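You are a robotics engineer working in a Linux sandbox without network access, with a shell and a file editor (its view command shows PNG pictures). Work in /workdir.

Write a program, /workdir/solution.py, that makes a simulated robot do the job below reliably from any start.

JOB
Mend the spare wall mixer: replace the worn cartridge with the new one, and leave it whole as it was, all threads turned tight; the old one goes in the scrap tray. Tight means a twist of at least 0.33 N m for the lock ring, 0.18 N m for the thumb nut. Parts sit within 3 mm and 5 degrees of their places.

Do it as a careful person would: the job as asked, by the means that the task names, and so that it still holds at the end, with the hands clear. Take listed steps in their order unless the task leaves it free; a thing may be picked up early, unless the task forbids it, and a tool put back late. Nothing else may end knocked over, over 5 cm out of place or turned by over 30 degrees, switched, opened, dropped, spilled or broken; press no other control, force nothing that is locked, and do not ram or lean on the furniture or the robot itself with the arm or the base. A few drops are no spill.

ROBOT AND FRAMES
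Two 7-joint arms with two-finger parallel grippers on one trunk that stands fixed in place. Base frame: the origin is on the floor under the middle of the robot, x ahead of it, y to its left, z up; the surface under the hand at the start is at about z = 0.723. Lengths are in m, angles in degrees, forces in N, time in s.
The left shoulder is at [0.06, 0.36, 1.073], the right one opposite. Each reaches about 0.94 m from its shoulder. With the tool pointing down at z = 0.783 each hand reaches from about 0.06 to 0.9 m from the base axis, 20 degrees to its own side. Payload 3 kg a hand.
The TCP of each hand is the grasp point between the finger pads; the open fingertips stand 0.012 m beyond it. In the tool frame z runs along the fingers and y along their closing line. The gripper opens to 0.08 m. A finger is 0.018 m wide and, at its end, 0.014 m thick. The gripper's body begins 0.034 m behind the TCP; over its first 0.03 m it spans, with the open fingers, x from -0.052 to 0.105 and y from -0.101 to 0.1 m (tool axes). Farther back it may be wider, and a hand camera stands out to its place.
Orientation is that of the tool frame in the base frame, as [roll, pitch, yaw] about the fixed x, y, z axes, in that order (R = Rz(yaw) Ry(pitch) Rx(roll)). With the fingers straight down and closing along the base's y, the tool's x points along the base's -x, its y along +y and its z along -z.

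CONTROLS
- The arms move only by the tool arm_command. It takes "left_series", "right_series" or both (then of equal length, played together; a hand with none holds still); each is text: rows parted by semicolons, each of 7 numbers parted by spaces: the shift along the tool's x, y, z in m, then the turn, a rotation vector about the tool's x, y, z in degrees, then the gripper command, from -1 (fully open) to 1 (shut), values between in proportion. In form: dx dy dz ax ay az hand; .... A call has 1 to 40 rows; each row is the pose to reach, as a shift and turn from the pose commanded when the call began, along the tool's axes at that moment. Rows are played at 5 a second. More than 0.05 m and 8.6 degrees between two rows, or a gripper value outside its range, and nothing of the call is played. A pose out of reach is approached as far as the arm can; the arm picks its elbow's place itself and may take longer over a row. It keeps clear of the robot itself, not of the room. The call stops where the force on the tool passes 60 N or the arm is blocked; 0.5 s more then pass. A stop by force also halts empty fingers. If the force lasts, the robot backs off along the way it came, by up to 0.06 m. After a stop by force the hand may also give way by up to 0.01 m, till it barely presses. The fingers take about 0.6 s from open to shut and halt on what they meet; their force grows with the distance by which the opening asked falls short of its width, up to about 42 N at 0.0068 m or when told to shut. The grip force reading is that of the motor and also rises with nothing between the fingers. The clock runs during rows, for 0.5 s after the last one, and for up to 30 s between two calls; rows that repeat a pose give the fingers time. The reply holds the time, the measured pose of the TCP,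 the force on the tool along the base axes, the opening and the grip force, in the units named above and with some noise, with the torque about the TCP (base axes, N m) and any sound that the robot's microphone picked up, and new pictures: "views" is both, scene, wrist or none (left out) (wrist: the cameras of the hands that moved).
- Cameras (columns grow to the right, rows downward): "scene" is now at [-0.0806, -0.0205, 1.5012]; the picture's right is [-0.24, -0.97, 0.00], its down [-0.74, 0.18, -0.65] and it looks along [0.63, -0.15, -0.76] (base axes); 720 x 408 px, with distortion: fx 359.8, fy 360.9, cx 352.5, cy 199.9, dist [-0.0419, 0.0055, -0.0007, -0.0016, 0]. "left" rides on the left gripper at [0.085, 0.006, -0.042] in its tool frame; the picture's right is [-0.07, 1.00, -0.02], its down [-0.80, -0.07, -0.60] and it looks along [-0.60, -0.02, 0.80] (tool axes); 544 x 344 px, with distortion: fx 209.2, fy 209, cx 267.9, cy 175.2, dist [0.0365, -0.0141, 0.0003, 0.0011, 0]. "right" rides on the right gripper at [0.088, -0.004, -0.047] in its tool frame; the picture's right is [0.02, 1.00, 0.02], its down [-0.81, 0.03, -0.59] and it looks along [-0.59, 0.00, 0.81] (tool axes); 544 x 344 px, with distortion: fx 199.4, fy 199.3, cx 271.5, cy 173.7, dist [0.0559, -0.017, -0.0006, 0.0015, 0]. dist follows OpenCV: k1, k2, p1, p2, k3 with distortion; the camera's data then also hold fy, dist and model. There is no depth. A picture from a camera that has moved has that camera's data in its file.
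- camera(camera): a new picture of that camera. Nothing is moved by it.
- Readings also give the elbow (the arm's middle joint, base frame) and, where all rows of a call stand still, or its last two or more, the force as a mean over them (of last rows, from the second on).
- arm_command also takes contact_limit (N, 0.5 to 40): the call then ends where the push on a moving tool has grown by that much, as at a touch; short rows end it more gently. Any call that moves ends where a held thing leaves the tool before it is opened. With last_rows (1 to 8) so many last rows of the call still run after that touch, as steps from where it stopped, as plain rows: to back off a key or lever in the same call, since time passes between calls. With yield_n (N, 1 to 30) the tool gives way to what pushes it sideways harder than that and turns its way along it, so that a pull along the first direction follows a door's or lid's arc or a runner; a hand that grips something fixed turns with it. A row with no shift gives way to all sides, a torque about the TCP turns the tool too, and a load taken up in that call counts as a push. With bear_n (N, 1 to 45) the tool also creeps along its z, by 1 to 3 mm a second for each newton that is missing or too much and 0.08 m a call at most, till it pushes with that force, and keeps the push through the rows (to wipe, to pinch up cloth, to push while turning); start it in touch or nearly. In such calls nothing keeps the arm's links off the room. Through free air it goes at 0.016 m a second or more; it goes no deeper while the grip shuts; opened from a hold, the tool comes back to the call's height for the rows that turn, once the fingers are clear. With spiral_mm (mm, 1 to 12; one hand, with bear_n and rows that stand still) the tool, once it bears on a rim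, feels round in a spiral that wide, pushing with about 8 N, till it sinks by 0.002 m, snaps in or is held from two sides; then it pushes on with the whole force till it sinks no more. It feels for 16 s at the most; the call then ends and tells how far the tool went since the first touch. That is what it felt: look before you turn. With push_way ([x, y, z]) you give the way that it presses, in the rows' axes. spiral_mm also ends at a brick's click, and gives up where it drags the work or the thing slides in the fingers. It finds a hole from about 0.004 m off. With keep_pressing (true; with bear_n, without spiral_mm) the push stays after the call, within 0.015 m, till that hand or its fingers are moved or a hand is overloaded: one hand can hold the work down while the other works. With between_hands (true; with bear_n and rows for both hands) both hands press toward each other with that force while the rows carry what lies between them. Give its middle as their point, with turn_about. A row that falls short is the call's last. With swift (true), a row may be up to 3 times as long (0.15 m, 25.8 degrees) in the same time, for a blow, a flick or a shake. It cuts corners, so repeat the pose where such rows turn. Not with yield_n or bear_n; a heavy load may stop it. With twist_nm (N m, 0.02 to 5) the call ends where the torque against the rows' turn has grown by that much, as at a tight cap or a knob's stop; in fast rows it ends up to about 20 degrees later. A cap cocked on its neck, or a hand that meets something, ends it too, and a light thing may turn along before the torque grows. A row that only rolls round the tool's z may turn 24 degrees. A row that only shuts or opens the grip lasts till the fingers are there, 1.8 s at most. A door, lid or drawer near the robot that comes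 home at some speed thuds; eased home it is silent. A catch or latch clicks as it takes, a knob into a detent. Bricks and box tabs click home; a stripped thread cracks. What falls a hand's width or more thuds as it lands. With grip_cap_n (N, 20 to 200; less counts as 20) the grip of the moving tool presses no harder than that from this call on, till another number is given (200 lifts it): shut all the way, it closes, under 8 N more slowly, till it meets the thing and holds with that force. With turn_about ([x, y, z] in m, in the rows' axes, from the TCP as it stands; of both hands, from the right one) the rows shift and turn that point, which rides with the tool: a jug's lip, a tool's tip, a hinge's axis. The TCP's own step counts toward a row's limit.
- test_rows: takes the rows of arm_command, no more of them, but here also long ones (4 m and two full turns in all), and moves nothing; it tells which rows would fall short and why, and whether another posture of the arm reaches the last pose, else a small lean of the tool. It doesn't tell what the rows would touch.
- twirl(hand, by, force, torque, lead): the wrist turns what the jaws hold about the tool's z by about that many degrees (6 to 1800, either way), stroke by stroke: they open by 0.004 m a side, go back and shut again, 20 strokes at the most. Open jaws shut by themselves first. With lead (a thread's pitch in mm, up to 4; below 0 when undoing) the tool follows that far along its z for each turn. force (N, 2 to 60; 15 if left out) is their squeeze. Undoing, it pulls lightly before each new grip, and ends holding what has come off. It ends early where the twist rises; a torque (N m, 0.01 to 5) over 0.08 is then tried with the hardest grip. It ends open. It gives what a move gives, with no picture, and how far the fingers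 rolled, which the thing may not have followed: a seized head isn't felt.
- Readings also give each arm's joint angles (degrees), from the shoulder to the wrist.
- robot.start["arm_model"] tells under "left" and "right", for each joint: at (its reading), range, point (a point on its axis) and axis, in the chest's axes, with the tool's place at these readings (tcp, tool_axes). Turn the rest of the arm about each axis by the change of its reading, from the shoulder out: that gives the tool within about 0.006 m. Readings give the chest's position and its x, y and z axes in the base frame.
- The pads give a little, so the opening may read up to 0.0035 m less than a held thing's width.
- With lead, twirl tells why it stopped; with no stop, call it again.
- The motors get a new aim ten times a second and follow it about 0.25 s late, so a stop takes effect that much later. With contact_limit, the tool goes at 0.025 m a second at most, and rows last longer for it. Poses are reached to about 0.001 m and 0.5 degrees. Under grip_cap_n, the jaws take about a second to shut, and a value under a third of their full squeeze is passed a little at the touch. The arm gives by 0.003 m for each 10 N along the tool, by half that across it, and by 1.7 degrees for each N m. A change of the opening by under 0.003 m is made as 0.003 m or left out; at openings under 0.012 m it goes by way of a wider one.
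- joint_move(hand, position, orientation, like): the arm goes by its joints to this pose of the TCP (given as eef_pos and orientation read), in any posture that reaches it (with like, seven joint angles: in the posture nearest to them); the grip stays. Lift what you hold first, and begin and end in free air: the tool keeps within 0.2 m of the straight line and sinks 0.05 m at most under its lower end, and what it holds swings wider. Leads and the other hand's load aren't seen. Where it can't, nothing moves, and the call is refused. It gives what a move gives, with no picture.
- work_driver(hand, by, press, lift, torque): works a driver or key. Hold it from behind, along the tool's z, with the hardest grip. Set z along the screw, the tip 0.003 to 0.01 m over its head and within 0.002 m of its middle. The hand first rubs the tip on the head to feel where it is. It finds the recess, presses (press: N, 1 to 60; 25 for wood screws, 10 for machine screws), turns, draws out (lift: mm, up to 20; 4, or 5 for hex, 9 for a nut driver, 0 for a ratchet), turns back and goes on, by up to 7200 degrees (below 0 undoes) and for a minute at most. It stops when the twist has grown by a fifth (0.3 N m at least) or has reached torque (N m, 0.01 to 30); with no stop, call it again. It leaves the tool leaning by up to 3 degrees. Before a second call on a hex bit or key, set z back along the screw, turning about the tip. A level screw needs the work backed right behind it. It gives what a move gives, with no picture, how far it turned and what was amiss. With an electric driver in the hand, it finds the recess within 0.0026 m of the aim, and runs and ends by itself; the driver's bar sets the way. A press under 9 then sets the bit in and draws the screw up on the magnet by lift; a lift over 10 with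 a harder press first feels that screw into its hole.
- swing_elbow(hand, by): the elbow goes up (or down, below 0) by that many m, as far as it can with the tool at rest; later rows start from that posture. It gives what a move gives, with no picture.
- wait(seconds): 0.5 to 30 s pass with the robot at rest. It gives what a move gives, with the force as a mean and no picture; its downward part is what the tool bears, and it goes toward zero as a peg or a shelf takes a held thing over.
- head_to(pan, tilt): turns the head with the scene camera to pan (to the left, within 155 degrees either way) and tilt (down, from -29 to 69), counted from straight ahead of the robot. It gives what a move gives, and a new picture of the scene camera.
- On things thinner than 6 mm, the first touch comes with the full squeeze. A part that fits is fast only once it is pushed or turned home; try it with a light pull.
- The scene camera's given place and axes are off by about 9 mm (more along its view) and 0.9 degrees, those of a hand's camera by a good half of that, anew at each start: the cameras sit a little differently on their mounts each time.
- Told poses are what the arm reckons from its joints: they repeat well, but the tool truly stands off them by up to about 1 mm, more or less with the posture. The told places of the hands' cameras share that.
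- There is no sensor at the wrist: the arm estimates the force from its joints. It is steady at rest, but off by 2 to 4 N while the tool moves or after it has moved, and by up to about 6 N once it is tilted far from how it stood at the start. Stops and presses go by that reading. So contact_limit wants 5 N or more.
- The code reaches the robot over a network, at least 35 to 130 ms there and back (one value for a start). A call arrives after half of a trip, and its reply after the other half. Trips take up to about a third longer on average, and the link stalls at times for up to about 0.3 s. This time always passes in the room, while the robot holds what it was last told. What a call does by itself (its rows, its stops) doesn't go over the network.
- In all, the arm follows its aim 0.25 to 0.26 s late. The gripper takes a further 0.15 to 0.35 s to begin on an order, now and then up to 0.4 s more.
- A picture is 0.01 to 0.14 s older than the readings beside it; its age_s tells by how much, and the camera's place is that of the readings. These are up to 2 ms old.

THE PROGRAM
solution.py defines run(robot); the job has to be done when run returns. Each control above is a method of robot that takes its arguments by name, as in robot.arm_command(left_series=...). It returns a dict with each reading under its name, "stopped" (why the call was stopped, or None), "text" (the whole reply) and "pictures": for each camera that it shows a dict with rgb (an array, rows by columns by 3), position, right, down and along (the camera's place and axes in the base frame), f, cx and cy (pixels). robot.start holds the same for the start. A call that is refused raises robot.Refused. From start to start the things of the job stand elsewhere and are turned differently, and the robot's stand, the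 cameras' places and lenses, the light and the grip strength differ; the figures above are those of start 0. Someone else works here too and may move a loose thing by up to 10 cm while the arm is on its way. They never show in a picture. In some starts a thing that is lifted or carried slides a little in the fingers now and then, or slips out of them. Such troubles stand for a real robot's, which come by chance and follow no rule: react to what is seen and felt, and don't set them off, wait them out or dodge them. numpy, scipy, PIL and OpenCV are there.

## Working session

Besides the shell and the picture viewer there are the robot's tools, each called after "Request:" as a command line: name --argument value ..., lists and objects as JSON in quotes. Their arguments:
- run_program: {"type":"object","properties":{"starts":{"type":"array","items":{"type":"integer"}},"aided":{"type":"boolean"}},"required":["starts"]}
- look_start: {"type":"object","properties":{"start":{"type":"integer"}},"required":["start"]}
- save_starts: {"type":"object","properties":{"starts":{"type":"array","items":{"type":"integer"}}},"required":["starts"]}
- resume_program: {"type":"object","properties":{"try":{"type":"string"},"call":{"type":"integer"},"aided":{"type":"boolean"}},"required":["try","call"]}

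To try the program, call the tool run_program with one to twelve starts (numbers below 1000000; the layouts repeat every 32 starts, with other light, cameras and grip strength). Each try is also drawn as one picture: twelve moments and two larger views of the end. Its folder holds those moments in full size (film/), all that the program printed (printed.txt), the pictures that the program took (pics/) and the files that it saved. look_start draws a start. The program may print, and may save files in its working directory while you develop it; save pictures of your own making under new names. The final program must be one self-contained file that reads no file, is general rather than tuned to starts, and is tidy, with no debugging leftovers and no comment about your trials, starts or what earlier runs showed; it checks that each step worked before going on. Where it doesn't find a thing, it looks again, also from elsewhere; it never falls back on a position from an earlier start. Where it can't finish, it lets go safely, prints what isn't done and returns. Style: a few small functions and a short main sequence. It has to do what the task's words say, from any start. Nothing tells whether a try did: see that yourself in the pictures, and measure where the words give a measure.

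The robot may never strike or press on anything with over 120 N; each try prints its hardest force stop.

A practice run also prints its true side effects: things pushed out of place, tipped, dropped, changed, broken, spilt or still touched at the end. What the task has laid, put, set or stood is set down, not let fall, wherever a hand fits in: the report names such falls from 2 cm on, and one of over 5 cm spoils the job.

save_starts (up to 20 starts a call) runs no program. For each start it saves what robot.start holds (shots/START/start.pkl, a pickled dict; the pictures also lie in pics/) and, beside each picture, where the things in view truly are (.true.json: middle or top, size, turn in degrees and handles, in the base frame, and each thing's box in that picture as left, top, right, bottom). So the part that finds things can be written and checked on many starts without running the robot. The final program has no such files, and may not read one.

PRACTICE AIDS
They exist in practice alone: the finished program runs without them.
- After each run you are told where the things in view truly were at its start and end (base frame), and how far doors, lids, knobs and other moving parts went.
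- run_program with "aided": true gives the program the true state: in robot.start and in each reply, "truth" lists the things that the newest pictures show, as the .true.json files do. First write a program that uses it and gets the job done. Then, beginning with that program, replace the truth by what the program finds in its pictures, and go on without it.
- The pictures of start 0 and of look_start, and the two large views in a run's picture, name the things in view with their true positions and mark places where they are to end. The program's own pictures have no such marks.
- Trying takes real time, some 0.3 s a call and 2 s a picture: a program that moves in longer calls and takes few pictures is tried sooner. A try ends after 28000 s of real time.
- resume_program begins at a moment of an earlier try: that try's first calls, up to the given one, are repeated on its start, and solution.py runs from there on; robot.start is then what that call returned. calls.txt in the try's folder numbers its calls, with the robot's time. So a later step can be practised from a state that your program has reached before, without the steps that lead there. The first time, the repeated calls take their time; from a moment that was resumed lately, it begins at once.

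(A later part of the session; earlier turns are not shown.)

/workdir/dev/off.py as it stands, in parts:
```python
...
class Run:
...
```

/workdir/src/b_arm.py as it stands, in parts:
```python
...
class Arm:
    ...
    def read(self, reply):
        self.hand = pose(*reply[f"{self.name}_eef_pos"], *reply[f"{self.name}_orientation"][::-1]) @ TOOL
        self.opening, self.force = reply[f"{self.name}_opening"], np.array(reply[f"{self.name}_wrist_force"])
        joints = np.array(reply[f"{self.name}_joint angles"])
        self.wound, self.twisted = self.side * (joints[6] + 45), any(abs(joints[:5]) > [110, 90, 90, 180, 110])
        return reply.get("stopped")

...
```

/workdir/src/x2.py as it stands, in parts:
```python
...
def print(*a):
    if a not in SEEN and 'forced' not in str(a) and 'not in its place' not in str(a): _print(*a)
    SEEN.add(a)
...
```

View /workdir/dev/m1.png

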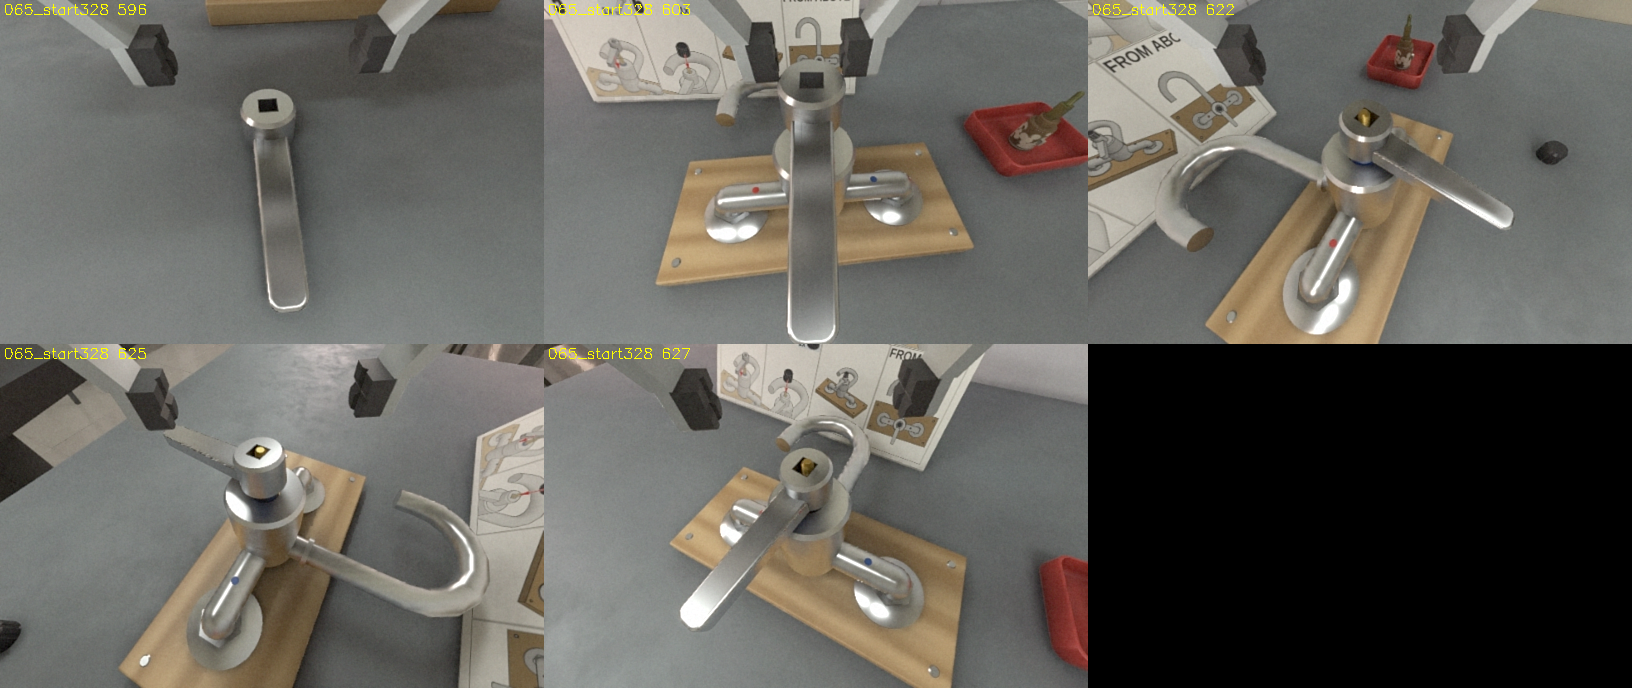

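```bash
cd /workdir/dev; cat > t.py <<'E'
exec(open('off.py').read())
R=Run('065_start328'); last=None
for k,c in R.calls.items():
    for t in c[3].get('truth') or []:
        if t['name']=='new cartridge' and k>380:
            v=(t['yaw'],t['tilt'])
            print(k,v,end='; ')
print()
c=R.calls[445]; print(c[3]['text'][:900])
E
python3 t.py; cd ..; W=200 dev/lg 065_start328 1120 1150 | grep -v "^ *File\|^ *[a-z~^]"; echo; echo slide-offs in ring twirls:; grep -H "twirl" runs/0[45][0-9]_*/log.txt runs/06*/log.txt | grep "'lead': 1.5" | awk '{for(i=1;i<=NF;i++) if($i=="open" && $(i+1)<50) print}' | sed 's/  */ /g; s/{.*by/by/' | cut -c1-220
```

```text
381 (-103.0, 1); 382 (-103.0, 1); 383 (-103.0, 1); 384 (-103.0, 1); 385 (-103.0, 1); 386 (-103.0, 1); 387 (-103.0, 1); 388 (-103.0, 1); 389 (-103.0, 1); 390 (-103.0, 1); 391 (-103.0, 1); 392 (-103.0, 1); 393 (-103.0, 1); 394 (-103.0, 1); 395 (-103.0, 1); 396 (-103.0, 1); 397 (-103.0, 1); 398 (-103.0, 1); 399 (-103.0, 1); 400 (-103.0, 1); 401 (-103.0, 1); 402 (-103.0, 1); 403 (-103.0, 1); 404 (-103.0, 1); 405 (-103.0, 1); 406 (-103.0, 1); 407 (-103.0, 1); 408 (-103.0, 1); 409 (-103.0, 1); 410 (-103.0, 1); 411 (-103.0, 1); 412 (-103.0, 1); 413 (-103.0, 1); 414 (-103.0, 1); 415 (-103.0, 1); 416 (-103.0, 1); 417 (-103.0, 1); 418 (-103.0, 1); 419 (-103.0, 1); 420 (-103.0, 1); 421 (-103.0, 1); 422 (-103.0, 1); 423 (-103.0, 1); 424 (-103.0, 1); 425 (-103.0, 1); 426 (-103.0, 1); 427 (-103.0, 1); 428 (-103.0, 1); 429 (-103.0, 1); 430 (-103.0, 1); 431 (-103.0, 1); 432 (-103.0, 1); 433 (-103.0, 1); 434 (-103.0, 1); 435 (-103.0, 1); 436 (-103.0, 1); 437 (-103.0, 1); 438 (-103.0, 1); 439 (-103.0, 1); 440 (-103.0, 1); 441 (-103.0, 0); 442 (-103.0, 0); 443 (-103.0, 0); 444 (-103.0, 0); 445 (-113.0, 0); 446 (-113.0, 0); 447 (-113.0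, 0); 448 (-113.0, 0); 449 (-113.0, 0); 450 (-113.0, 0); 451 (-113.0, 0); 452 (-113.0, 0); 453 (-113.0, 0); 454 (-113.0, 0); 455 (-113.0, 0); 456 (-113.0, 0); 457 (-113.0, 0); 458 (-113.0, 0); 459 (-113.0, 0); 460 (-113.0, 0); 461 (-113.0, 0); 462 (-113.0, 0); 463 (-113.0, 0); 464 (-113.0, 0); 465 (-113.0, 0); 466 (-113.0, 0); 467 (-113.0, 0); 468 (-113.0, 0); 469 (-113.0, 0); 470 (-113.0, 0); 471 (-113.0, 0); 472 (-113.0, 0); 473 (-113.0, 0); 474 (-113.0, 0); 475 (-113.0, 0); 476 (-113.0, 0); 477 (-113.0, 0); 478 (-113.0, 0); 479 (-113.0, 0); 480 (-113.0, 0); 481 (-113.0, 0); 482 (-113.0, 0); 483 (-113.0, 0); 484 (-113.0, 0); 485 (-113.0, 0); 486 (-113.0, 0); 487 (-113.0, 0); 488 (-113.0, 0); 489 (-113.0, 0); 490 (-113.0, 0); 491 (-112.0, 1); 492 (-112.0, 1); 493 (-112.0, 1); 494 (-112.0, 1); 495 (-112.0, 1); 496 (-112.0, 1); 497 (-112.0, 1); 498 (-112.0, 1); 499 (-112.0, 1); 500 (-112.0, 1); 501 (-112.0, 1); 502 (-112.0, 1); 503 (-112.0, 1); 504 (-112.0, 1); 505 (-112.0, 1); 506 (-112.0, 1); 507 (-112.0, 1); 508 (-112.0, 1); 509 (-112.0, 0); 510 (-112.0, 0); 511 (-112.0, 0); 512 (-112.0, 0); 513 (-112.0, 0); 514 (-112.0, 0); 515 (-112.0, 0); 516 (-112.0, 0); 517 (-112.0, 0); 518 (-112.0, 0); 519 (-112.0, 0); 520 (-112.0, 0); 521 (-112.0, 0); 522 (-112.0, 0); 523 (-112.0, 0); 524 (-112.0, 0); 525 (-112.0, 0); 526 (-112.0, 0); 527 (-112.0, 0); 528 (-112.0, 0); 529 (-112.0, 0); 530 (-112.0, 0); 531 (-112.0, 0); 532 (-112.0, 0); 533 (-112.0, 0); 534 (-113.0, 0); 535 (-113.0, 0); 536 (-113.0, 0); 537 (-113.0, 0); 538 (-113.0, 0); 539 (-113.0, 0); 540 (-113.0, 0); 541 (-113.0, 0); 542 (-113.0, 0); 543 (-113.0, 0); 544 (-113.0, 0); 545 (-113.0, 0); 546 (-113.0, 0); 547 (-113.0, 0); 548 (-113.0, 0); 549 (-113.0, 0); 550 (-113.0, 0); 551 (-113.0, 0); 552 (-113.0, 0); 553 (-113.0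, 0); 554 (-113.0, 0); 555 (-113.0, 0); 556 (-113.0, 0); 557 (-113.0, 0); 558 (-113.0, 0); 559 (-113.0, 0); 560 (-113.0, 0); 561 (-113.0, 0); 562 (-113.0, 0); 563 (-113.0, 0); 564 (-113.0, 0); 565 (-113.0, 0); 566 (-113.0, 0); 567 (-113.0, 0); 568 (-113.0, 0); 569 (-113.0, 0); 570 (-113.0, 0); 571 (-113.0, 0); 572 (-113.0, 0); 573 (-113.0, 0); 574 (-113.0, 0); 575 (-113.0, 0); 576 (-113.0, 0); 577 (-113.0, 0); 578 (-113.0, 0); 579 (-113.0, 0); 580 (-113.0, 0); 581 (-113.0, 0); 582 (-113.0, 0); 583 (-113.0, 0); 584 (-113.0, 0); 585 (-113.0, 0); 586 (-113.0, 0); 587 (-113.0, 0); 588 (-113.0, 0); 589 (-113.0, 0); 590 (-113.0, 0); 591 (-113.0, 0); 592 (-113.0, 0); 593 (-113.0, 0); 594 (-113.0, 0); 595 (-113.0, 0); 596 (-113.0, 0); 597 (-113.0, 0); 598 (-113.0, 0); 599 (-113.0, 0); 600 (-113.0, 0); 601 (-113.0, 0); 602 (-113.0, 0); 603 (-113.0, 0); 604 (-113.0, 0); 605 (-113.0, 0); 606 (-113.0, 0); 607 (-113.0, 0); 608 (-113.0, 0); 609 (-113.0, 0); 610 (-113.0, 0); 611 (-113.0, 0); 612 (-113.0, 0); 613 (-113.0, 0); 614 (-113.0, 0); 615 (-113.0, 0); 616 (-113.0, 0); 617 (-113.0, 0); 618 (-113.0, 0); 619 (-113.0, 0); 620 (-113.0, 0); 621 (-113.0, 0); 622 (-113.0, 0); 623 (-113.0, 0); 624 (-113.0, 0); 625 (-113.0, 0); 626 (-113.0, 0); 627 (-113.0, 0); 628 (-113.0, 0); 629 (-113.0, 0); 630 (-113.0, 0); 631 (-113.0, 0); 632 (-113.0, 0); 633 (-113.0, 0); 634 (-113.0, 0); 635 (-113.0, 0); 636 (-113.0, 0); 637 (-113.0, 0); 638 (-113.0, 0); 639 (-113.0, 0); 640 (-113.0, 0); 641 (-113.0, 0); 642 (-113.0, 0); 643 (-113.0, 0); 644 (-113.0, 0); 645 (-112.0, 0); 646 (-112.0, 0); 647 (-112.0, 0); 648 (-112.0, 0); 649 (-112.0, 0); 650 (-112.0, 0); 651 (-112.0, 0); 652 (-112.0, 0); 653 (-112.0, 0); 654 (-112.0, 0); 655 (-112.0, 0); 656 (-112.0, 0); 657 (-112.0, 0); 658 (-112.0, 0); 659 (-112.0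, 0); 660 (-112.0, 0); 661 (-112.0, 0); 662 (-112.0, 0); 663 (-112.0, 0); 664 (-112.0, 0); 665 (-112.0, 0); 666 (-112.0, 0); 667 (-112.0, 0); 668 (-112.0, 0); 669 (-112.0, 0); 670 (-112.0, 0); 671 (-112.0, 0); 672 (-112.0, 0); 673 (-112.0, 0); 674 (-112.0, 0); 675 (-112.0, 0); 676 (-112.0, 0); 677 (-112.0, 0); 678 (-112.0, 0); 679 (-112.0, 0); 680 (-112.0, 0); 681 (-112.0, 0); 682 (-112.0, 0); 683 (-112.0, 0); 684 (-112.0, 0); 685 (-112.0, 0); 686 (-112.0, 0); 687 (-112.0, 0); 688 (-112.0, 0); 689 (-112.0, 0); 690 (-112.0, 0); 691 (-112.0, 0); 692 (-112.0, 0); 693 (-112.0, 0); 694 (-112.0, 0); 695 (-112.0, 0); 696 (-112.0, 0); 697 (-112.0, 0); 698 (-112.0, 0); 699 (-112.0, 0); 700 (-112.0, 0); 701 (-112.0, 0); 702 (-112.0, 0); 703 (-112.0, 0); 704 (-112.0, 0); 705 (-112.0, 0); 706 (-112.0, 0); 707 (-112.0, 0); 708 (-112.0, 0); 709 (-112.0, 0); 710 (-112.0, 0); 711 (-112.0, 0); 712 (-112.0, 0); 713 (-112.0, 0); 714 (-112.0, 0); 715 (-112.0, 0); 716 (-112.0, 0); 717 (-112.0, 0); 718 (-112.0, 0); 719 (-112.0, 0); 720 (-112.0, 0); 721 (-112.0, 0); 722 (-112.0, 0); 723 (-112.0, 0); 724 (-112.0, 0); 725 (-112.0, 0); 726 (-112.0, 0); 727 (-112.0, 0); 728 (-112.0, 0); 729 (-112.0, 0); 730 (-112.0, 0); 731 (-112.0, 0); 732 (-112.0, 0); 733 (-112.0, 0); 734 (-112.0, 0); 735 (-112.0, 0); 736 (-112.0, 0); 737 (-112.0, 0); 738 (-112.0, 0); 739 (-112.0, 0); 740 (-112.0, 0); 741 (-112.0, 0); 742 (-112.0, 0); 743 (-112.0, 0); 744 (-112.0, 0); 745 (-112.0, 0); 746 (-112.0, 0); 747 (-112.0, 0); 748 (-112.0, 0); 749 (-112.0, 0); 750 (-112.0, 0); 751 (-112.0, 0); 752 (-112.0, 0); 753 (-112.0, 0); 754 (-112.0, 0); 755 (-112.0, 0); 756 (-112.0, 0); 757 (-112.0, 0); 758 (-112.0, 0); 759 (-112.0, 0); 760 (-112.0, 0); 761 (-112.0, 0); 762 (-112.0, 0); 763 (-112.0, 0); 764 (-112.0, 0); 765 (-112.0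, 0); 766 (-112.0, 0); 767 (-112.0, 0); 768 (-112.0, 0); 769 (-112.0, 0); 770 (-112.0, 0); 771 (-112.0, 0); 772 (-112.0, 0); 773 (-112.0, 0); 774 (-112.0, 0); 775 (-112.0, 0); 776 (-112.0, 0); 777 (-112.0, 0); 778 (-112.0, 0); 779 (-112.0, 0); 780 (-112.0, 0); 781 (-112.0, 0); 782 (-112.0, 0); 783 (-112.0, 0); 784 (-112.0, 0); 785 (-112.0, 0); 786 (-112.0, 0); 787 (-112.0, 0); 788 (-112.0, 0); 789 (-112.0, 0); 790 (-112.0, 0); 791 (-112.0, 0); 792 (-112.0, 0); 793 (-112.0, 0); 794 (-112.0, 0); 795 (-112.0, 0); 796 (-112.0, 0); 797 (-112.0, 0); 798 (-112.0, 0); 799 (-112.0, 0); 800 (-112.0, 0); 801 (-112.0, 0); 802 (-112.0, 0); 803 (-112.0, 0); 804 (-112.0, 0); 805 (-112.0, 0); 806 (-112.0, 0); 807 (-112.0, 0); 808 (-112.0, 0); 809 (-112.0, 0); 810 (-112.0, 0); 811 (-112.0, 0); 812 (-112.0, 0); 813 (-112.0, 0); 814 (-112.0, 0); 815 (-112.0, 0); 816 (-112.0, 0); 817 (-112.0, 0); 818 (-112.0, 0); 819 (-112.0, 0); 820 (-112.0, 0); 821 (-112.0, 0); 822 (-112.0, 0); 823 (-112.0, 0); 824 (-112.0, 0); 825 (-112.0, 0); 826 (-112.0, 0); 827 (-112.0, 0); 828 (-112.0, 0); 829 (-112.0, 0); 830 (-112.0, 0); 831 (-112.0, 0); 832 (-112.0, 0); 833 (-112.0, 0); 834 (-112.0, 0); 835 (-112.0, 0); 836 (-112.0, 0); 837 (-112.0, 0); 838 (-112.0, 0); 839 (-112.0, 0); 840 (-112.0, 0); 841 (-112.0, 0); 842 (-112.0, 0); 843 (-112.0, 0); 844 (-112.0, 0); 845 (-112.0, 0); 846 (-112.0, 0); 847 (-112.0, 0); 848 (-112.0, 0); 849 (-112.0, 0); 850 (-112.0, 0); 851 (-112.0, 0); 852 (-112.0, 0); 853 (-112.0, 0); 854 (-112.0, 0); 855 (-112.0, 0); 856 (-112.0, 0); 857 (-112.0, 0); 858 (-112.0, 0); 859 (-112.0, 0); 860 (-112.0, 0); 861 (-112.0, 0); 862 (-112.0, 0); 863 (-112.0, 0); 864 (-112.0, 0); 865 (-112.0, 0); 866 (-112.0, 0); 867 (-112.0, 0); 868 (-112.0, 0); 869 (-112.0, 0); 870 (-112.0, 0); 871 (-112.0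, 0); 872 (-112.0, 0); 873 (-112.0, 0); 874 (-112.0, 0); 875 (-112.0, 0); 876 (-112.0, 0); 877 (-112.0, 0); 878 (-112.0, 0); 879 (-112.0, 0); 880 (-112.0, 0); 881 (-112.0, 0); 882 (-112.0, 0); 883 (-112.0, 0); 884 (-112.0, 0); 885 (-112.0, 0); 886 (-112.0, 0); 887 (-112.0, 0); 888 (-112.0, 0); 889 (-112.0, 0); 890 (-112.0, 0); 891 (-112.0, 0); 892 (-112.0, 0); 893 (-112.0, 0); 894 (-112.0, 0); 895 (-112.0, 0); 896 (-112.0, 0); 897 (-112.0, 0); 898 (-112.0, 0); 899 (-112.0, 0); 900 (-112.0, 0); 901 (-112.0, 0); 902 (-112.0, 0); 903 (-112.0, 0); 904 (-112.0, 0); 905 (-112.0, 0); 906 (-112.0, 0); 907 (-112.0, 0); 908 (-112.0, 0); 909 (-112.0, 0); 910 (-112.0, 0); 911 (-112.0, 0); 912 (-112.0, 0); 913 (-112.0, 0); 914 (-112.0, 0); 915 (-112.0, 0); 916 (-112.0, 0); 917 (-112.0, 0); 918 (-112.0, 0); 919 (-112.0, 0); 920 (-112.0, 0); 921 (-112.0, 0); 922 (-112.0, 0); 923 (-112.0, 0); 924 (-112.0, 0); 925 (-112.0, 0); 926 (-112.0, 0); 927 (-112.0, 0); 928 (-112.0, 0); 929 (-112.0, 0); 930 (-112.0, 0); 931 (-112.0, 0); 932 (-112.0, 0); 933 (-112.0, 0); 934 (-112.0, 0); 935 (-112.0, 0); 936 (-112.0, 0); 937 (-112.0, 0); 938 (-112.0, 0); 939 (-112.0, 0); 940 (-112.0, 0); 941 (-112.0, 0); 942 (-112.0, 0); 943 (-112.0, 0); 944 (-112.0, 0); 945 (-112.0, 0); 946 (-112.0, 0); 947 (-112.0, 0); 948 (-112.0, 0); 949 (-112.0, 0); 950 (-112.0, 0); 951 (-112.0, 0); 952 (-112.0, 0); 953 (-112.0, 0); 954 (-112.0, 0); 955 (-112.0, 0); 956 (-112.0, 0); 957 (-112.0, 0); 958 (-112.0, 0); 959 (-112.0, 0); 960 (-112.0, 0); 961 (-112.0, 0); 962 (-112.0, 0); 963 (-112.0, 0); 964 (-112.0, 0); 965 (-112.0, 0); 966 (-112.0, 0); 967 (-112.0, 0); 968 (-112.0, 0); 969 (-112.0, 0); 970 (-112.0, 0); 971 (-112.0, 0); 972 (-112.0, 0); 973 (-112.0, 0); 974 (-112.0, 0); 975 (-112.0, 0); 976 (-112.0, 0); 977 (-112.0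, 0); 978 (-112.0, 0); 979 (-112.0, 0); 980 (-111.0, 0); 981 (-111.0, 0); 982 (-111.0, 0); 983 (-111.0, 0); 984 (-111.0, 0); 985 (-111.0, 0); 986 (-111.0, 0); 987 (-111.0, 0); 988 (-111.0, 0); 989 (-111.0, 0); 990 (-111.0, 0); 991 (-111.0, 0); 992 (-111.0, 0); 993 (-111.0, 0); 994 (-111.0, 0); 995 (-111.0, 0); 996 (-111.0, 0); 997 (-111.0, 0); 998 (-111.0, 0); 999 (-111.0, 0); 1000 (-111.0, 0); 1001 (-111.0, 0); 1002 (-111.0, 0); 1003 (-111.0, 0); 1004 (-111.0, 0); 1005 (-111.0, 0); 1006 (-111.0, 0); 1007 (-111.0, 0); 1008 (-111.0, 0); 1009 (-111.0, 0); 1010 (-111.0, 0); 1011 (-111.0, 0); 1012 (-111.0, 0); 1013 (-111.0, 0); 1014 (-111.0, 0); 1015 (-111.0, 0); 1016 (-111.0, 0); 1017 (-111.0, 0); 1018 (-111.0, 0); 1019 (-111.0, 0); 1020 (-111.0, 0); 1021 (-111.0, 0); 1022 (-111.0, 0); 1023 (-111.0, 0); 1024 (-111.0, 0); 1025 (-111.0, 0); 1026 (-111.0, 0); 1027 (-111.0, 0); 1028 (-111.0, 0); 1029 (-111.0, 0); 1030 (-111.0, 0); 1031 (-111.0, 0); 1032 (-111.0, 0); 1033 (-111.0, 0); 1034 (-111.0, 0); 1035 (-111.0, 0); 1036 (-111.0, 0); 1037 (-111.0, 0); 1038 (-111.0, 0); 1039 (-111.0, 0); 1040 (-111.0, 0); 1041 (-111.0, 0); 1042 (-111.0, 0); 1043 (-111.0, 0); 1044 (-111.0, 0); 1045 (-110.0, 1); 1046 (-111.0, 1); 1047 (-111.0, 0); 1048 (-111.0, 0); 1049 (-111.0, 0); 1050 (-111.0, 0); 1051 (-111.0, 0); 1052 (-111.0, 0); 1053 (-111.0, 0); 1054 (-111.0, 0); 1055 (-111.0, 0); 1056 (-111.0, 0); 1057 (-104.0, 0); 1058 (-104.0, 0); 1059 (-103.0, 0); 1060 (-104.0, 1); 1061 (-104.0, 0); 1062 (-103.0, 0); 1063 (-104.0, 1); 1064 (-104.0, 1); 1065 (-104.0, 1); 1066 (-104.0, 1); 1067 (-104.0, 1); 1068 (-104.0, 1); 1069 (-104.0, 1); 1070 (-104.0, 1); 1071 (-104.0, 1); 1072 (-104.0, 1); 1073 (-104.0, 1); 1074 (-104.0, 0); 1075 (-104.0, 0); 1076 (-104.0, 0); 1077 (-104.0, 0); 1078 (-104.0, 0);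 1079 (-104.0, 0); 1080 (-104.0, 1); 1081 (-104.0, 1); 1082 (-104.0, 1); 1083 (-104.0, 1); 1084 (-104.0, 1); 1085 (-104.0, 1); 1086 (-104.0, 1); 1087 (-104.0, 1); 1088 (-104.0, 1); 1089 (-104.0, 1); 1090 (-104.0, 1); 1091 (-104.0, 1); 1092 (-104.0, 1); 1093 (-104.0, 1); 1094 (-104.0, 1); 1095 (-104.0, 1); 1096 (-104.0, 1); 1097 (-104.0, 1); 1098 (-104.0, 1); 1099 (-104.0, 1); 1100 (-104.0, 1); 1101 (-104.0, 1); 1102 (-104.0, 1); 1103 (-104.0, 1); 1104 (-104.0, 1); 1105 (-104.0, 1); 1106 (-104.0, 1); 1107 (-104.0, 1); 1108 (-104.0, 1); 1109 (-104.0, 1); 1110 (-104.0, 1); 1111 (-104.0, 1); 1112 (-104.0, 1); 1113 (-104.0, 1); 1114 (-104.0, 1); 1115 (-104.0, 1); 1116 (-104.0, 1); 1117 (-104.0, 1); 1118 (-104.0, 1); 1119 (-104.0, 1); 1120 (-104.0, 1); 1121 (-104.0, 1); 1122 (-104.0, 1); 1123 (-104.0, 1); 1124 (-104.0, 1); 1125 (-104.0, 1); 1126 (-104.0, 1); 1127 (-104.0, 1); 1128 (-104.0, 1); 1129 (-104.0, 1); 1130 (-104.0, 1); 1131 (-104.0, 1); 1132 (-104.0, 1); 1133 (-104.0, 1); 1134 (-104.0, 1); 1135 (-104.0, 1); 1136 (-104.0, 1); 1137 (-104.0, 1); 1138 (-104.0, 1); 1139 (-104.0, 1); 1140 (-104.0, 1); 1141 (-104.0, 0); 1142 (-104.0, 0); 1143 (-104.0, 0); 1144 (-104.0, 0); 1145 (-113.0, 0); 1146 (-113.0, 0); 1147 (-113.0, 0); 1148 (-113.0, 0); 1149 (-113.0, 0); 1150 (-113.0, 0); 1151 (-113.0, 0); 1152 (-113.0, 0); 1153 (-113.0, 0); 1154 (-113.0, 0); 1155 (-113.0, 0); 1156 (-113.0, 0); 1157 (-113.0, 0); 1158 (-113.0, 0); 1159 (-113.0, 0); 1160 (-113.0, 0); 1161 (-113.0, 0); 1162 (-113.0, 0); 1163 (-113.0, 0); 1164 (-113.0, 0); 1165 (-113.0, 0); 1166 (-113.0, 0); 1167 (-113.0, 0); 1168 (-113.0, 0); 1169 (-113.0, 0); 1170 (-113.0, 0); 1171 (-113.0, 0); 1172 (-113.0, 0); 1173 (-113.0, 0); 1174 (-113.0, 0); 1175 (-113.0, 0); 1176 (-113.0, 0); 1177 (-113.0, 0); 1178 (-113.0, 0);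 1179 (-113.0, 0); 1180 (-113.0, 0); 1181 (-113.0, 0); 1182 (-113.0, 0); 1183 (-113.0, 0); 1184 (-113.0, 0); 1185 (-113.0, 0); 1186 (-113.0, 0); 1187 (-113.0, 0); 1188 (-113.0, 0); 1189 (-113.0, 0); 1190 (-112.0, 1); 1191 (-112.0, 1); 1192 (-112.0, 0); 1193 (-112.0, 0); 1194 (-112.0, 0); 1195 (-112.0, 0); 1196 (-112.0, 0); 1197 (-112.0, 0); 1198 (-112.0, 0); 1199 (-112.0, 0); 1200 (-112.0, 0); 1201 (-112.0, 0); 1202 (-112.0, 0); 1203 (-112.0, 0); 1204 (-112.0, 0); 1205 (-112.0, 0); 1206 (-112.0, 0); 1207 (-112.0, 0); 1208 (-112.0, 1); 1209 (-112.0, 0); 1210 (-112.0, 0); 1211 (-112.0, 0); 1212 (-112.0, 0); 1213 (-112.0, 0); 1214 (-112.0, 0); 1215 (-112.0, 0); 1216 (-112.0, 0); 1217 (-112.0, 0); 1218 (-112.0, 0); 1219 (-112.0, 0); 1220 (-112.0, 0); 1221 (-112.0, 0); 1222 (-112.0, 0); 1223 (-112.0, 0); 1224 (-112.0, 0); 1225 (-112.0, 0); 1226 (-112.0, 0); 1227 (-112.0, 0); 1228 (-112.0, 0); 1229 (-112.0, 0); 1230 (-113.0, 0); 1231 (-113.0, 0); 1232 (-113.0, 0); 1233 (-113.0, 0); 1234 (-113.0, 0); 1235 (-113.0, 0); 1236 (-113.0, 0); 1237 (-113.0, 0); 1238 (-113.0, 0); 1239 (-113.0, 0); 1240 (-113.0, 0); 1241 (-113.0, 0); 1242 (-113.0, 0); 1243 (-113.0, 0); 1244 (-113.0, 0); 1245 (-113.0, 0); 1246 (-113.0, 0); 1247 (-113.0, 0); 1248 (-113.0, 0); 1249 (-113.0, 0); 1250 (-113.0, 0); 1251 (-113.0, 0); 1252 (-113.0, 0); 1253 (-113.0, 0); 1254 (-113.0, 0); 1255 (-113.0, 0); 1256 (-113.0, 0); 1257 (-113.0, 0); 1258 (-113.0, 0); 1259 (-113.0, 0); 1260 (-113.0, 0); 1261 (-113.0, 0); 1262 (-113.0, 0); 1263 (-113.0, 0); 1264 (-113.0, 0); 1265 (-113.0, 0); 1266 (-113.0, 0); 1267 (-113.0, 0); 1268 (-113.0, 0); 1269 (-113.0, 0); 1270 (-113.0, 0); 1271 (-113.0, 0); 1272 (-113.0, 0); 1273 (-113.0, 0); 1274 (-113.0, 0); 1275 (-113.0, 0); 1276 (-113.0, 0); 1277 (-113.0, 0); 1278 (-113.0, 0);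 1279 (-113.0, 0); 1280 (-113.0, 0); 1281 (-113.0, 0); 1282 (-113.0, 0); 1283 (-113.0, 0); 1284 (-113.0, 0); 1285 (-113.0, 0); 1286 (-113.0, 0); 1287 (-113.0, 0); 1288 (-113.0, 0); 1289 (-113.0, 0); 1290 (-113.0, 0); 1291 (-113.0, 0); 1292 (-113.0, 0); 1293 (-113.0, 0); 1294 (-113.0, 0); 1295 (-113.0, 0); 1296 (-113.0, 0); 1297 (-113.0, 0); 1298 (-113.0, 0); 1299 (-113.0, 0); 1300 (-113.0, 0); 1301 (-113.0, 0); 1302 (-113.0, 0); 1303 (-113.0, 0); 1304 (-113.0, 0); 1305 (-113.0, 0); 1306 (-113.0, 0); 1307 (-113.0, 0); 1308 (-113.0, 0); 1309 (-113.0, 0); 1310 (-113.0, 0); 1311 (-113.0, 0); 1312 (-113.0, 0); 1313 (-113.0, 0); 1314 (-113.0, 0); 1315 (-113.0, 0); 1316 (-113.0, 0); 1317 (-113.0, 0); 1318 (-113.0, 0); 1319 (-113.0, 0); 1320 (-113.0, 0); 1321 (-113.0, 0); 1322 (-113.0, 0); 1323 (-113.0, 0); 1324 (-113.0, 0); 1325 (-113.0, 0); 1326 (-113.0, 0); 1327 (-113.0, 0); 1328 (-113.0, 0); 1329 (-113.0, 0); 1330 (-113.0, 0); 1331 (-113.0, 0); 1332 (-113.0, 0); 1333 (-113.0, 0); 1334 (-113.0, 0); 1335 (-113.0, 0); 1336 (-113.0, 0); 1337 (-113.0, 0); 1338 (-113.0, 0); 1339 (-113.0, 0); 1340 (-113.0, 0); 1341 (-113.0, 0); 1342 (-113.0, 0); 1343 (-113.0, 0); 1344 (-113.0, 0); 1345 (-113.0, 0); 1346 (-113.0, 0); 1347 (-113.0, 0); 1348 (-113.0, 0); 1349 (-113.0, 0); 1350 (-113.0, 0); 1351 (-113.0, 0); 1352 (-113.0, 0); 1353 (-113.0, 0); 1354 (-113.0, 0); 1355 (-113.0, 0); 1356 (-113.0, 0); 1357 (-113.0, 0); 1358 (-113.0, 0); 1359 (-113.0, 0); 1360 (-113.0, 0); 1361 (-112.0, 0); 1362 (-112.0, 0); 1363 (-112.0, 0); 1364 (-112.0, 0); 1365 (-112.0, 0); 1366 (-112.0, 0); 1367 (-112.0, 0); 1368 (-112.0, 0); 1369 (-112.0, 0); 1370 (-112.0, 0); 1371 (-112.0, 0); 1372 (-112.0, 0); 1373 (-112.0, 0); 1374 (-112.0, 0); 1375 (-112.0, 0); 1376 (-112.0, 0); 1377 (-112.0, 0); 1378 (-112.0, 0);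 1379 (-112.0, 0); 1380 (-112.0, 0); 1381 (-112.0, 0); 1382 (-112.0, 0); 1383 (-112.0, 0); 1384 (-112.0, 0); 1385 (-112.0, 0); 1386 (-112.0, 0); 1387 (-112.0, 0); 1388 (-112.0, 0); 1389 (-112.0, 0); 1390 (-112.0, 0); 1391 (-112.0, 0); 1392 (-112.0, 0); 1393 (-112.0, 0); 1394 (-112.0, 0); 1395 (-112.0, 0); 1396 (-111.0, 0); 1397 (-111.0, 0); 1398 (-111.0, 0); 1399 (-111.0, 0); 1400 (-111.0, 0); 1401 (-111.0, 0); 1402 (-111.0, 0); 1403 (-111.0, 0); 1404 (-111.0, 0); 1405 (-111.0, 0); 1406 (-111.0, 0); 1407 (-111.0, 0); 1408 (-111.0, 0); 1409 (-111.0, 0); 1410 (-111.0, 0); 1411 (-111.0, 0); 1412 (-111.0, 0); 1413 (-111.0, 0); 1414 (-111.0, 0); 1415 (-111.0, 0); 1416 (-111.0, 0); 1417 (-111.0, 0); 1418 (-111.0, 0); 1419 (-111.0, 0); 1420 (-111.0, 0); 1421 (-111.0, 0); 1422 (-111.0, 0); 1423 (-111.0, 0); 1424 (-111.0, 0); 1425 (-111.0, 0); 1426 (-111.0, 0); 1427 (-111.0, 0); 1428 (-111.0, 0); 1429 (-111.0, 0); 1430 (-111.0, 0); 1431 (-111.0, 0); 1432 (-111.0, 0); 1433 (-111.0, 0); 1434 (-111.0, 0); 1435 (-111.0, 0); 1436 (-111.0, 0); 1437 (-111.0, 0); 1438 (-111.0, 0); 1439 (-111.0, 0); 1440 (-111.0, 0); 1441 (-111.0, 0); 1442 (-111.0, 0); 1443 (-111.0, 0); 1444 (-111.0, 0); 1445 (-111.0, 0); 1446 (-111.0, 0); 1447 (-111.0, 0); 1448 (-111.0, 0); 1449 (-111.0, 0); 1450 (-111.0, 0); 1451 (-111.0, 0); 1452 (-111.0, 0); 1453 (-111.0, 0); 1454 (-111.0, 0); 1455 (-111.0, 0); 1456 (-111.0, 0); 1457 (-111.0, 0); 1458 (-111.0, 0); 1459 (-111.0, 0); 1460 (-111.0, 0); 1461 (-111.0, 0); 1462 (-111.0, 0); 1463 (-111.0, 0); 1464 (-111.0, 0); 1465 (-111.0, 0); 1466 (-111.0, 0); 1467 (-111.0, 0); 1468 (-111.0, 0); 1469 (-111.0, 0); 1470 (-111.0, 0); 1471 (-111.0, 0); 1472 (-111.0, 0); 1473 (-111.0, 0); 1474 (-111.0, 0); 1475 (-111.0, 0); 1476 (-111.0, 0); 1477 (-111.0, 0); 1478 (-111.0, 0);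 1479 (-111.0, 0); 1480 (-111.0, 0); 1481 (-111.0, 0); 1482 (-111.0, 0); 1483 (-111.0, 0); 1484 (-111.0, 0); 1485 (-111.0, 0); 1486 (-111.0, 0); 1487 (-111.0, 0); 1488 (-111.0, 0); 1489 (-111.0, 0); 1490 (-111.0, 0); 1491 (-111.0, 0); 1492 (-111.0, 0); 1493 (-111.0, 0); 1494 (-111.0, 0); 1495 (-111.0, 0); 1496 (-111.0, 0); 1497 (-111.0, 0); 1498 (-111.0, 0); 1499 (-111.0, 0); 1500 (-111.0, 0); 1501 (-111.0, 0); 1502 (-111.0, 0); 
time: 1046.4
left_eef_pos: [0.3598, 0.5202, 1.08]
left_orientation: [180.0, 0.0, -180.0]
left_wrist_force: [-0.5, -1.5, -0.6]
left_mean force: [-0.66, -1.47, -0.45]
left_ft_torque: [0.39, -0.11, -0.01]
left_opening: 0.0801
left_grasp_force: 0.0
left_joint angles: [6.9, -44.8, -30.9, 152.0, -22.6, 69.9, -8.0]
left_elbow: [-0.1059, 0.423, 1.3472]
right_eef_pos: [0.7295, -0.137, 0.8522]
right_orientation: [-179.7, -0.2, 105.4]
right_wrist_force: [-0.5, -0.3, -1.2]
right_mean force: [-0.04, 0.21, -1.32]
right_ft_torque: [0.14, 0.02, 0.03]
right_opening: 0.0286
right_grasp_force: 0.1
right_joint angles: [27.2, 43.2, -10.7, 88.3, 9.8, 49.7, 87.5]
right_elbow: [0.3121, -0.2479, 1.2479]
chest position: [-0.0001, -0.0001, 1.073]
chest axes: [[1.0, 0.0, 0.0], [0.0, 1.0, 0.0], [0.0, 0.0, 1.0]]
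head pan, tilt: [-27.2, 27.2]
fingers rolled: 240.0
strokes: 3
1121 2803.4 . {6} z 117.8 open 56.4 F [-2.0, 0.5, -1.6] TOUCH
1124 2806.1 push 117.8 -3,0,2 | 117.8 -2,0,6 | 117.8 -2,0,-2
1128 2828.2 . twirl {'force': 40, 'by': 240, 'lead': 1.5, 'torque': 0.41250000000000003} z 119.0 open 70.5 F [-2.6, -0.2, -0.2] 240.0 
1132 2852.1 . twirl {'force': 40, 'by': 240, 'lead': 1.5, 'torque': 0.41250000000000003} z 118.5 open 70.5 F [-2.2, 0.0, -1.4] 240.0 
1136 2876.4 . twirl {'force': 40, 'by': 240, 'lead': 1.5, 'torque': 0.41250000000000003} z 118.6 open 70.2 F [-2.8, 0.6, -1.2] 240.0 
1139 2900.3 . twirl {'force': 40, 'by': 240, 'lead': 1.5, 'torque': 0.41250000000000003} z 118.5 open 70.2 F [-2.6, 1.4, -1.3] 240.0 
1141 2923.6 . twirl {'force': 40, 'by': 240, 'lead': 1.5, 'torque': 0.41250000000000003} z 118.4 open 70.2 F [-1.9, 0.4, -0.6] 240.0 
1145 2950.8 . twirl {'force': 40, 'by': 240, 'lead': 1.5, 'torque': 0.41250000000000003} z 123.6 open 28.6 F [-2.5, -0.2, -1.2] 240.0 
1148 2954.8 !! fit the right arm falls short
1150 2957.5 . {6} z 123.8 open 38.5 F [-2.8, 1.1, -1.4] TOUCH

slide-offs in ring twirls:
runs/053_start187/log.txt: 404 989.5 . twirl by': 240, 'lead': 1.5, 'torque': 0.41250000000000003} z 123.8 open 25.9 F [0.9, -1.7, 1.0] 31.0 the grip shut on nothing
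runs/060_start202/log.txt: 364 878.1 . twirl by': 240, 'lead': 1.5, 'torque': 0.41250000000000003} z 122.7 open 17.4 F [0.4, 1.4, -0.3] 12.0 the grip shut on nothing
runs/065_start155/log.txt: 409 1019.2 . twirl by': 240, 'lead': 1.5, 'torque': 0.41250000000000003} z 123.2 open 16.9 F [-0.5, 1.5, -0.5] 32.0 the grip shut on nothing
runs/065_start155/log.txt: 414 1025.2 . twirl by': 240, 'lead': 1.5, 'torque': 0.41250000000000003} z 122.9 open 19.6 F [-1.5, 1.7, -0.5] 0.0 the grip shut on nothing
runs/065_start328/log.txt: 445 1046.4 . twirl by': 240, 'lead': 1.5, 'torque': 0.41250000000000003} z 123.7 open 28.6 F [-0.5, -0.3, -1.2] 240.0 
runs/065_start328/log.txt:1145 2950.8 . twirl by': 240, 'lead': 1.5, 'torque': 0.41250000000000003} z 123.6 open 28.6 F [-2.5, -0.2, -1.2] 240.0 
runs/065_start328/log.txt:1229 3258.4 . twirl by': 240, 'lead': 1.5, 'torque': 0.41250000000000003} z 123.5 open 34.3 F [-1.8, 0.8, -0.9] 0.0 the grip shut on nothing
```

```bash
cd /workdir; for r in runs/05[2-9]_*/log.txt runs/06*/log.txt; do s=$(grep -m1 "fit_mixer -> True" $r | sed 's/.* s \([0-9.]*\) .*/\1/'); if [ -n "$s" ] && awk "BEGIN{exit !($s>1.10)}"; then echo -n "$r s=$s : "; grep "twirl" $r | grep "'lead': 1.5" | sed 's/.*} z \([0-9.]*\) open \([0-9.]*\).*/\1/' | tr '\n' ' '; grep "END lever" $r | sed 's/.*yaw/ lever yaw/'; fi; done
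```

```text
runs/052_start155/log.txt s=1.140 : 118.7 117.6 118.0 118.1 117.3 119.6 119.2 118.8  lever yaw -1 tilt 0
runs/052_start161/log.txt s=1.124 : 117.8 117.7 116.4 116.6 117.3 117.1  lever yaw 1 tilt 0
runs/053_start155/log.txt s=1.133 : 118.0 117.2 118.8 117.7 118.0 118.5 118.0 118.9  lever yaw -1 tilt 0
runs/053_start168/log.txt s=1.134 :  lever yaw 2 tilt 0
runs/053_start170/log.txt s=1.125 : 117.2 117.2 117.0 117.5 117.6 117.6 117.1  lever yaw 2 tilt 0
runs/053_start178/log.txt s=1.128 : 117.6 117.2 117.3 118.5 117.8 117.8 117.8  lever yaw 1 tilt 0
runs/053_start181/log.txt s=1.129 : 118.9 119.1 118.0 118.1 118.4 118.7 118.7  lever yaw 2 tilt 0
runs/053_start187/log.txt s=1.134 : 118.2 118.0 118.7 118.9 119.0 123.8 119.3 118.1 118.5  lever yaw -0 tilt 0
runs/053_start59/log.txt s=1.132 : 117.7 117.6 118.6 117.3 117.4 118.9 118.6 118.5  lever yaw 2 tilt 0
runs/053_start91/log.txt s=1.132 : 118.9 118.9 119.9 119.8 119.1 125.7 120.5 120.5  lever yaw 1 tilt 0
runs/054_start168/log.txt s=1.132 : 118.1 118.7 119.1 118.8 118.6 119.5 118.6 118.7  lever yaw 1 tilt 0
runs/054_start186/log.txt s=1.119 : 116.2 116.7 116.5 116.4 117.7 116.0 116.5  lever yaw 2 tilt 0
runs/059_start193/log.txt s=1.131 : 117.2 116.8 117.1 118.2 117.9 117.9  lever yaw 1 tilt 0
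runs/059_start198/log.txt s=1.102 : 114.1 114.8 114.4 114.2 113.6 114.4 113.8 114.2  lever yaw 1 tilt 0
runs/060_start200/log.txt s=1.131 : 119.3 120.1 120.5 119.8 119.1 121.2 119.3 119.6  lever yaw 3 tilt 0
runs/060_start202/log.txt s=1.127 : 117.5 118.0 118.7 117.4 122.7 118.6 118.5 117.1  lever yaw 1 tilt 0
runs/060_start205/log.txt s=1.129 : 117.0 117.3 116.7 118.1 117.6 117.9 117.8  lever yaw 3 tilt 0
runs/060_start210/log.txt s=1.126 : 117.5 117.2 116.9 118.8 116.6 117.5 117.1  lever yaw -1 tilt 0
runs/062_start213/log.txt s=1.132 : 117.4 118.1 118.2 117.0 118.4 118.0 117.0  lever yaw 0 tilt 0
runs/062_start218/log.txt s=1.119 : 117.6 117.7 117.2 117.3 117.6 116.6 116.7  lever yaw -2 tilt 0
runs/062_start219/log.txt s=1.133 : 118.7 118.1 118.2 118.1 118.1 119.1 119.1 118.1  lever yaw 1 tilt 0
runs/062_start225/log.txt s=1.125 : 117.7 117.4 118.1 117.6 118.0 118.3  lever yaw -1 tilt 0
runs/064_start328/log.txt s=1.130 :  lever yaw 1 tilt 0
runs/065_start155/log.txt s=1.139 : 117.5 117.9 117.9 117.7 117.4 123.2 122.9 118.7 117.0 117.4  lever yaw -2 tilt 0
runs/065_start213/log.txt s=1.133 : 117.8 118.9 117.7 118.1 118.3 118.2 118.3  lever yaw 1 tilt 0
runs/065_start230/log.txt s=1.101 : 114.2 113.5 113.9 113.7 114.2 114.6 115.0 113.7  lever yaw 1 tilt 0
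runs/065_start328/log.txt s=1.130 : 118.0 118.9 118.7 118.3 118.7 123.7 118.0 118.4 118.4 118.5 118.1 119.4 118.9 118.8 119.0 118.5 118.6 118.5 118.4 123.6 119.1 117.8 118.4 117.8 119.1 123.5 119.3 117.6 117.8  lever yaw -7 tilt 0
runs/065_start333/log.txt s=1.127 : 117.8 116.7 117.2 117.2 116.9 117.6 117.5  lever yaw -1 tilt 0
```

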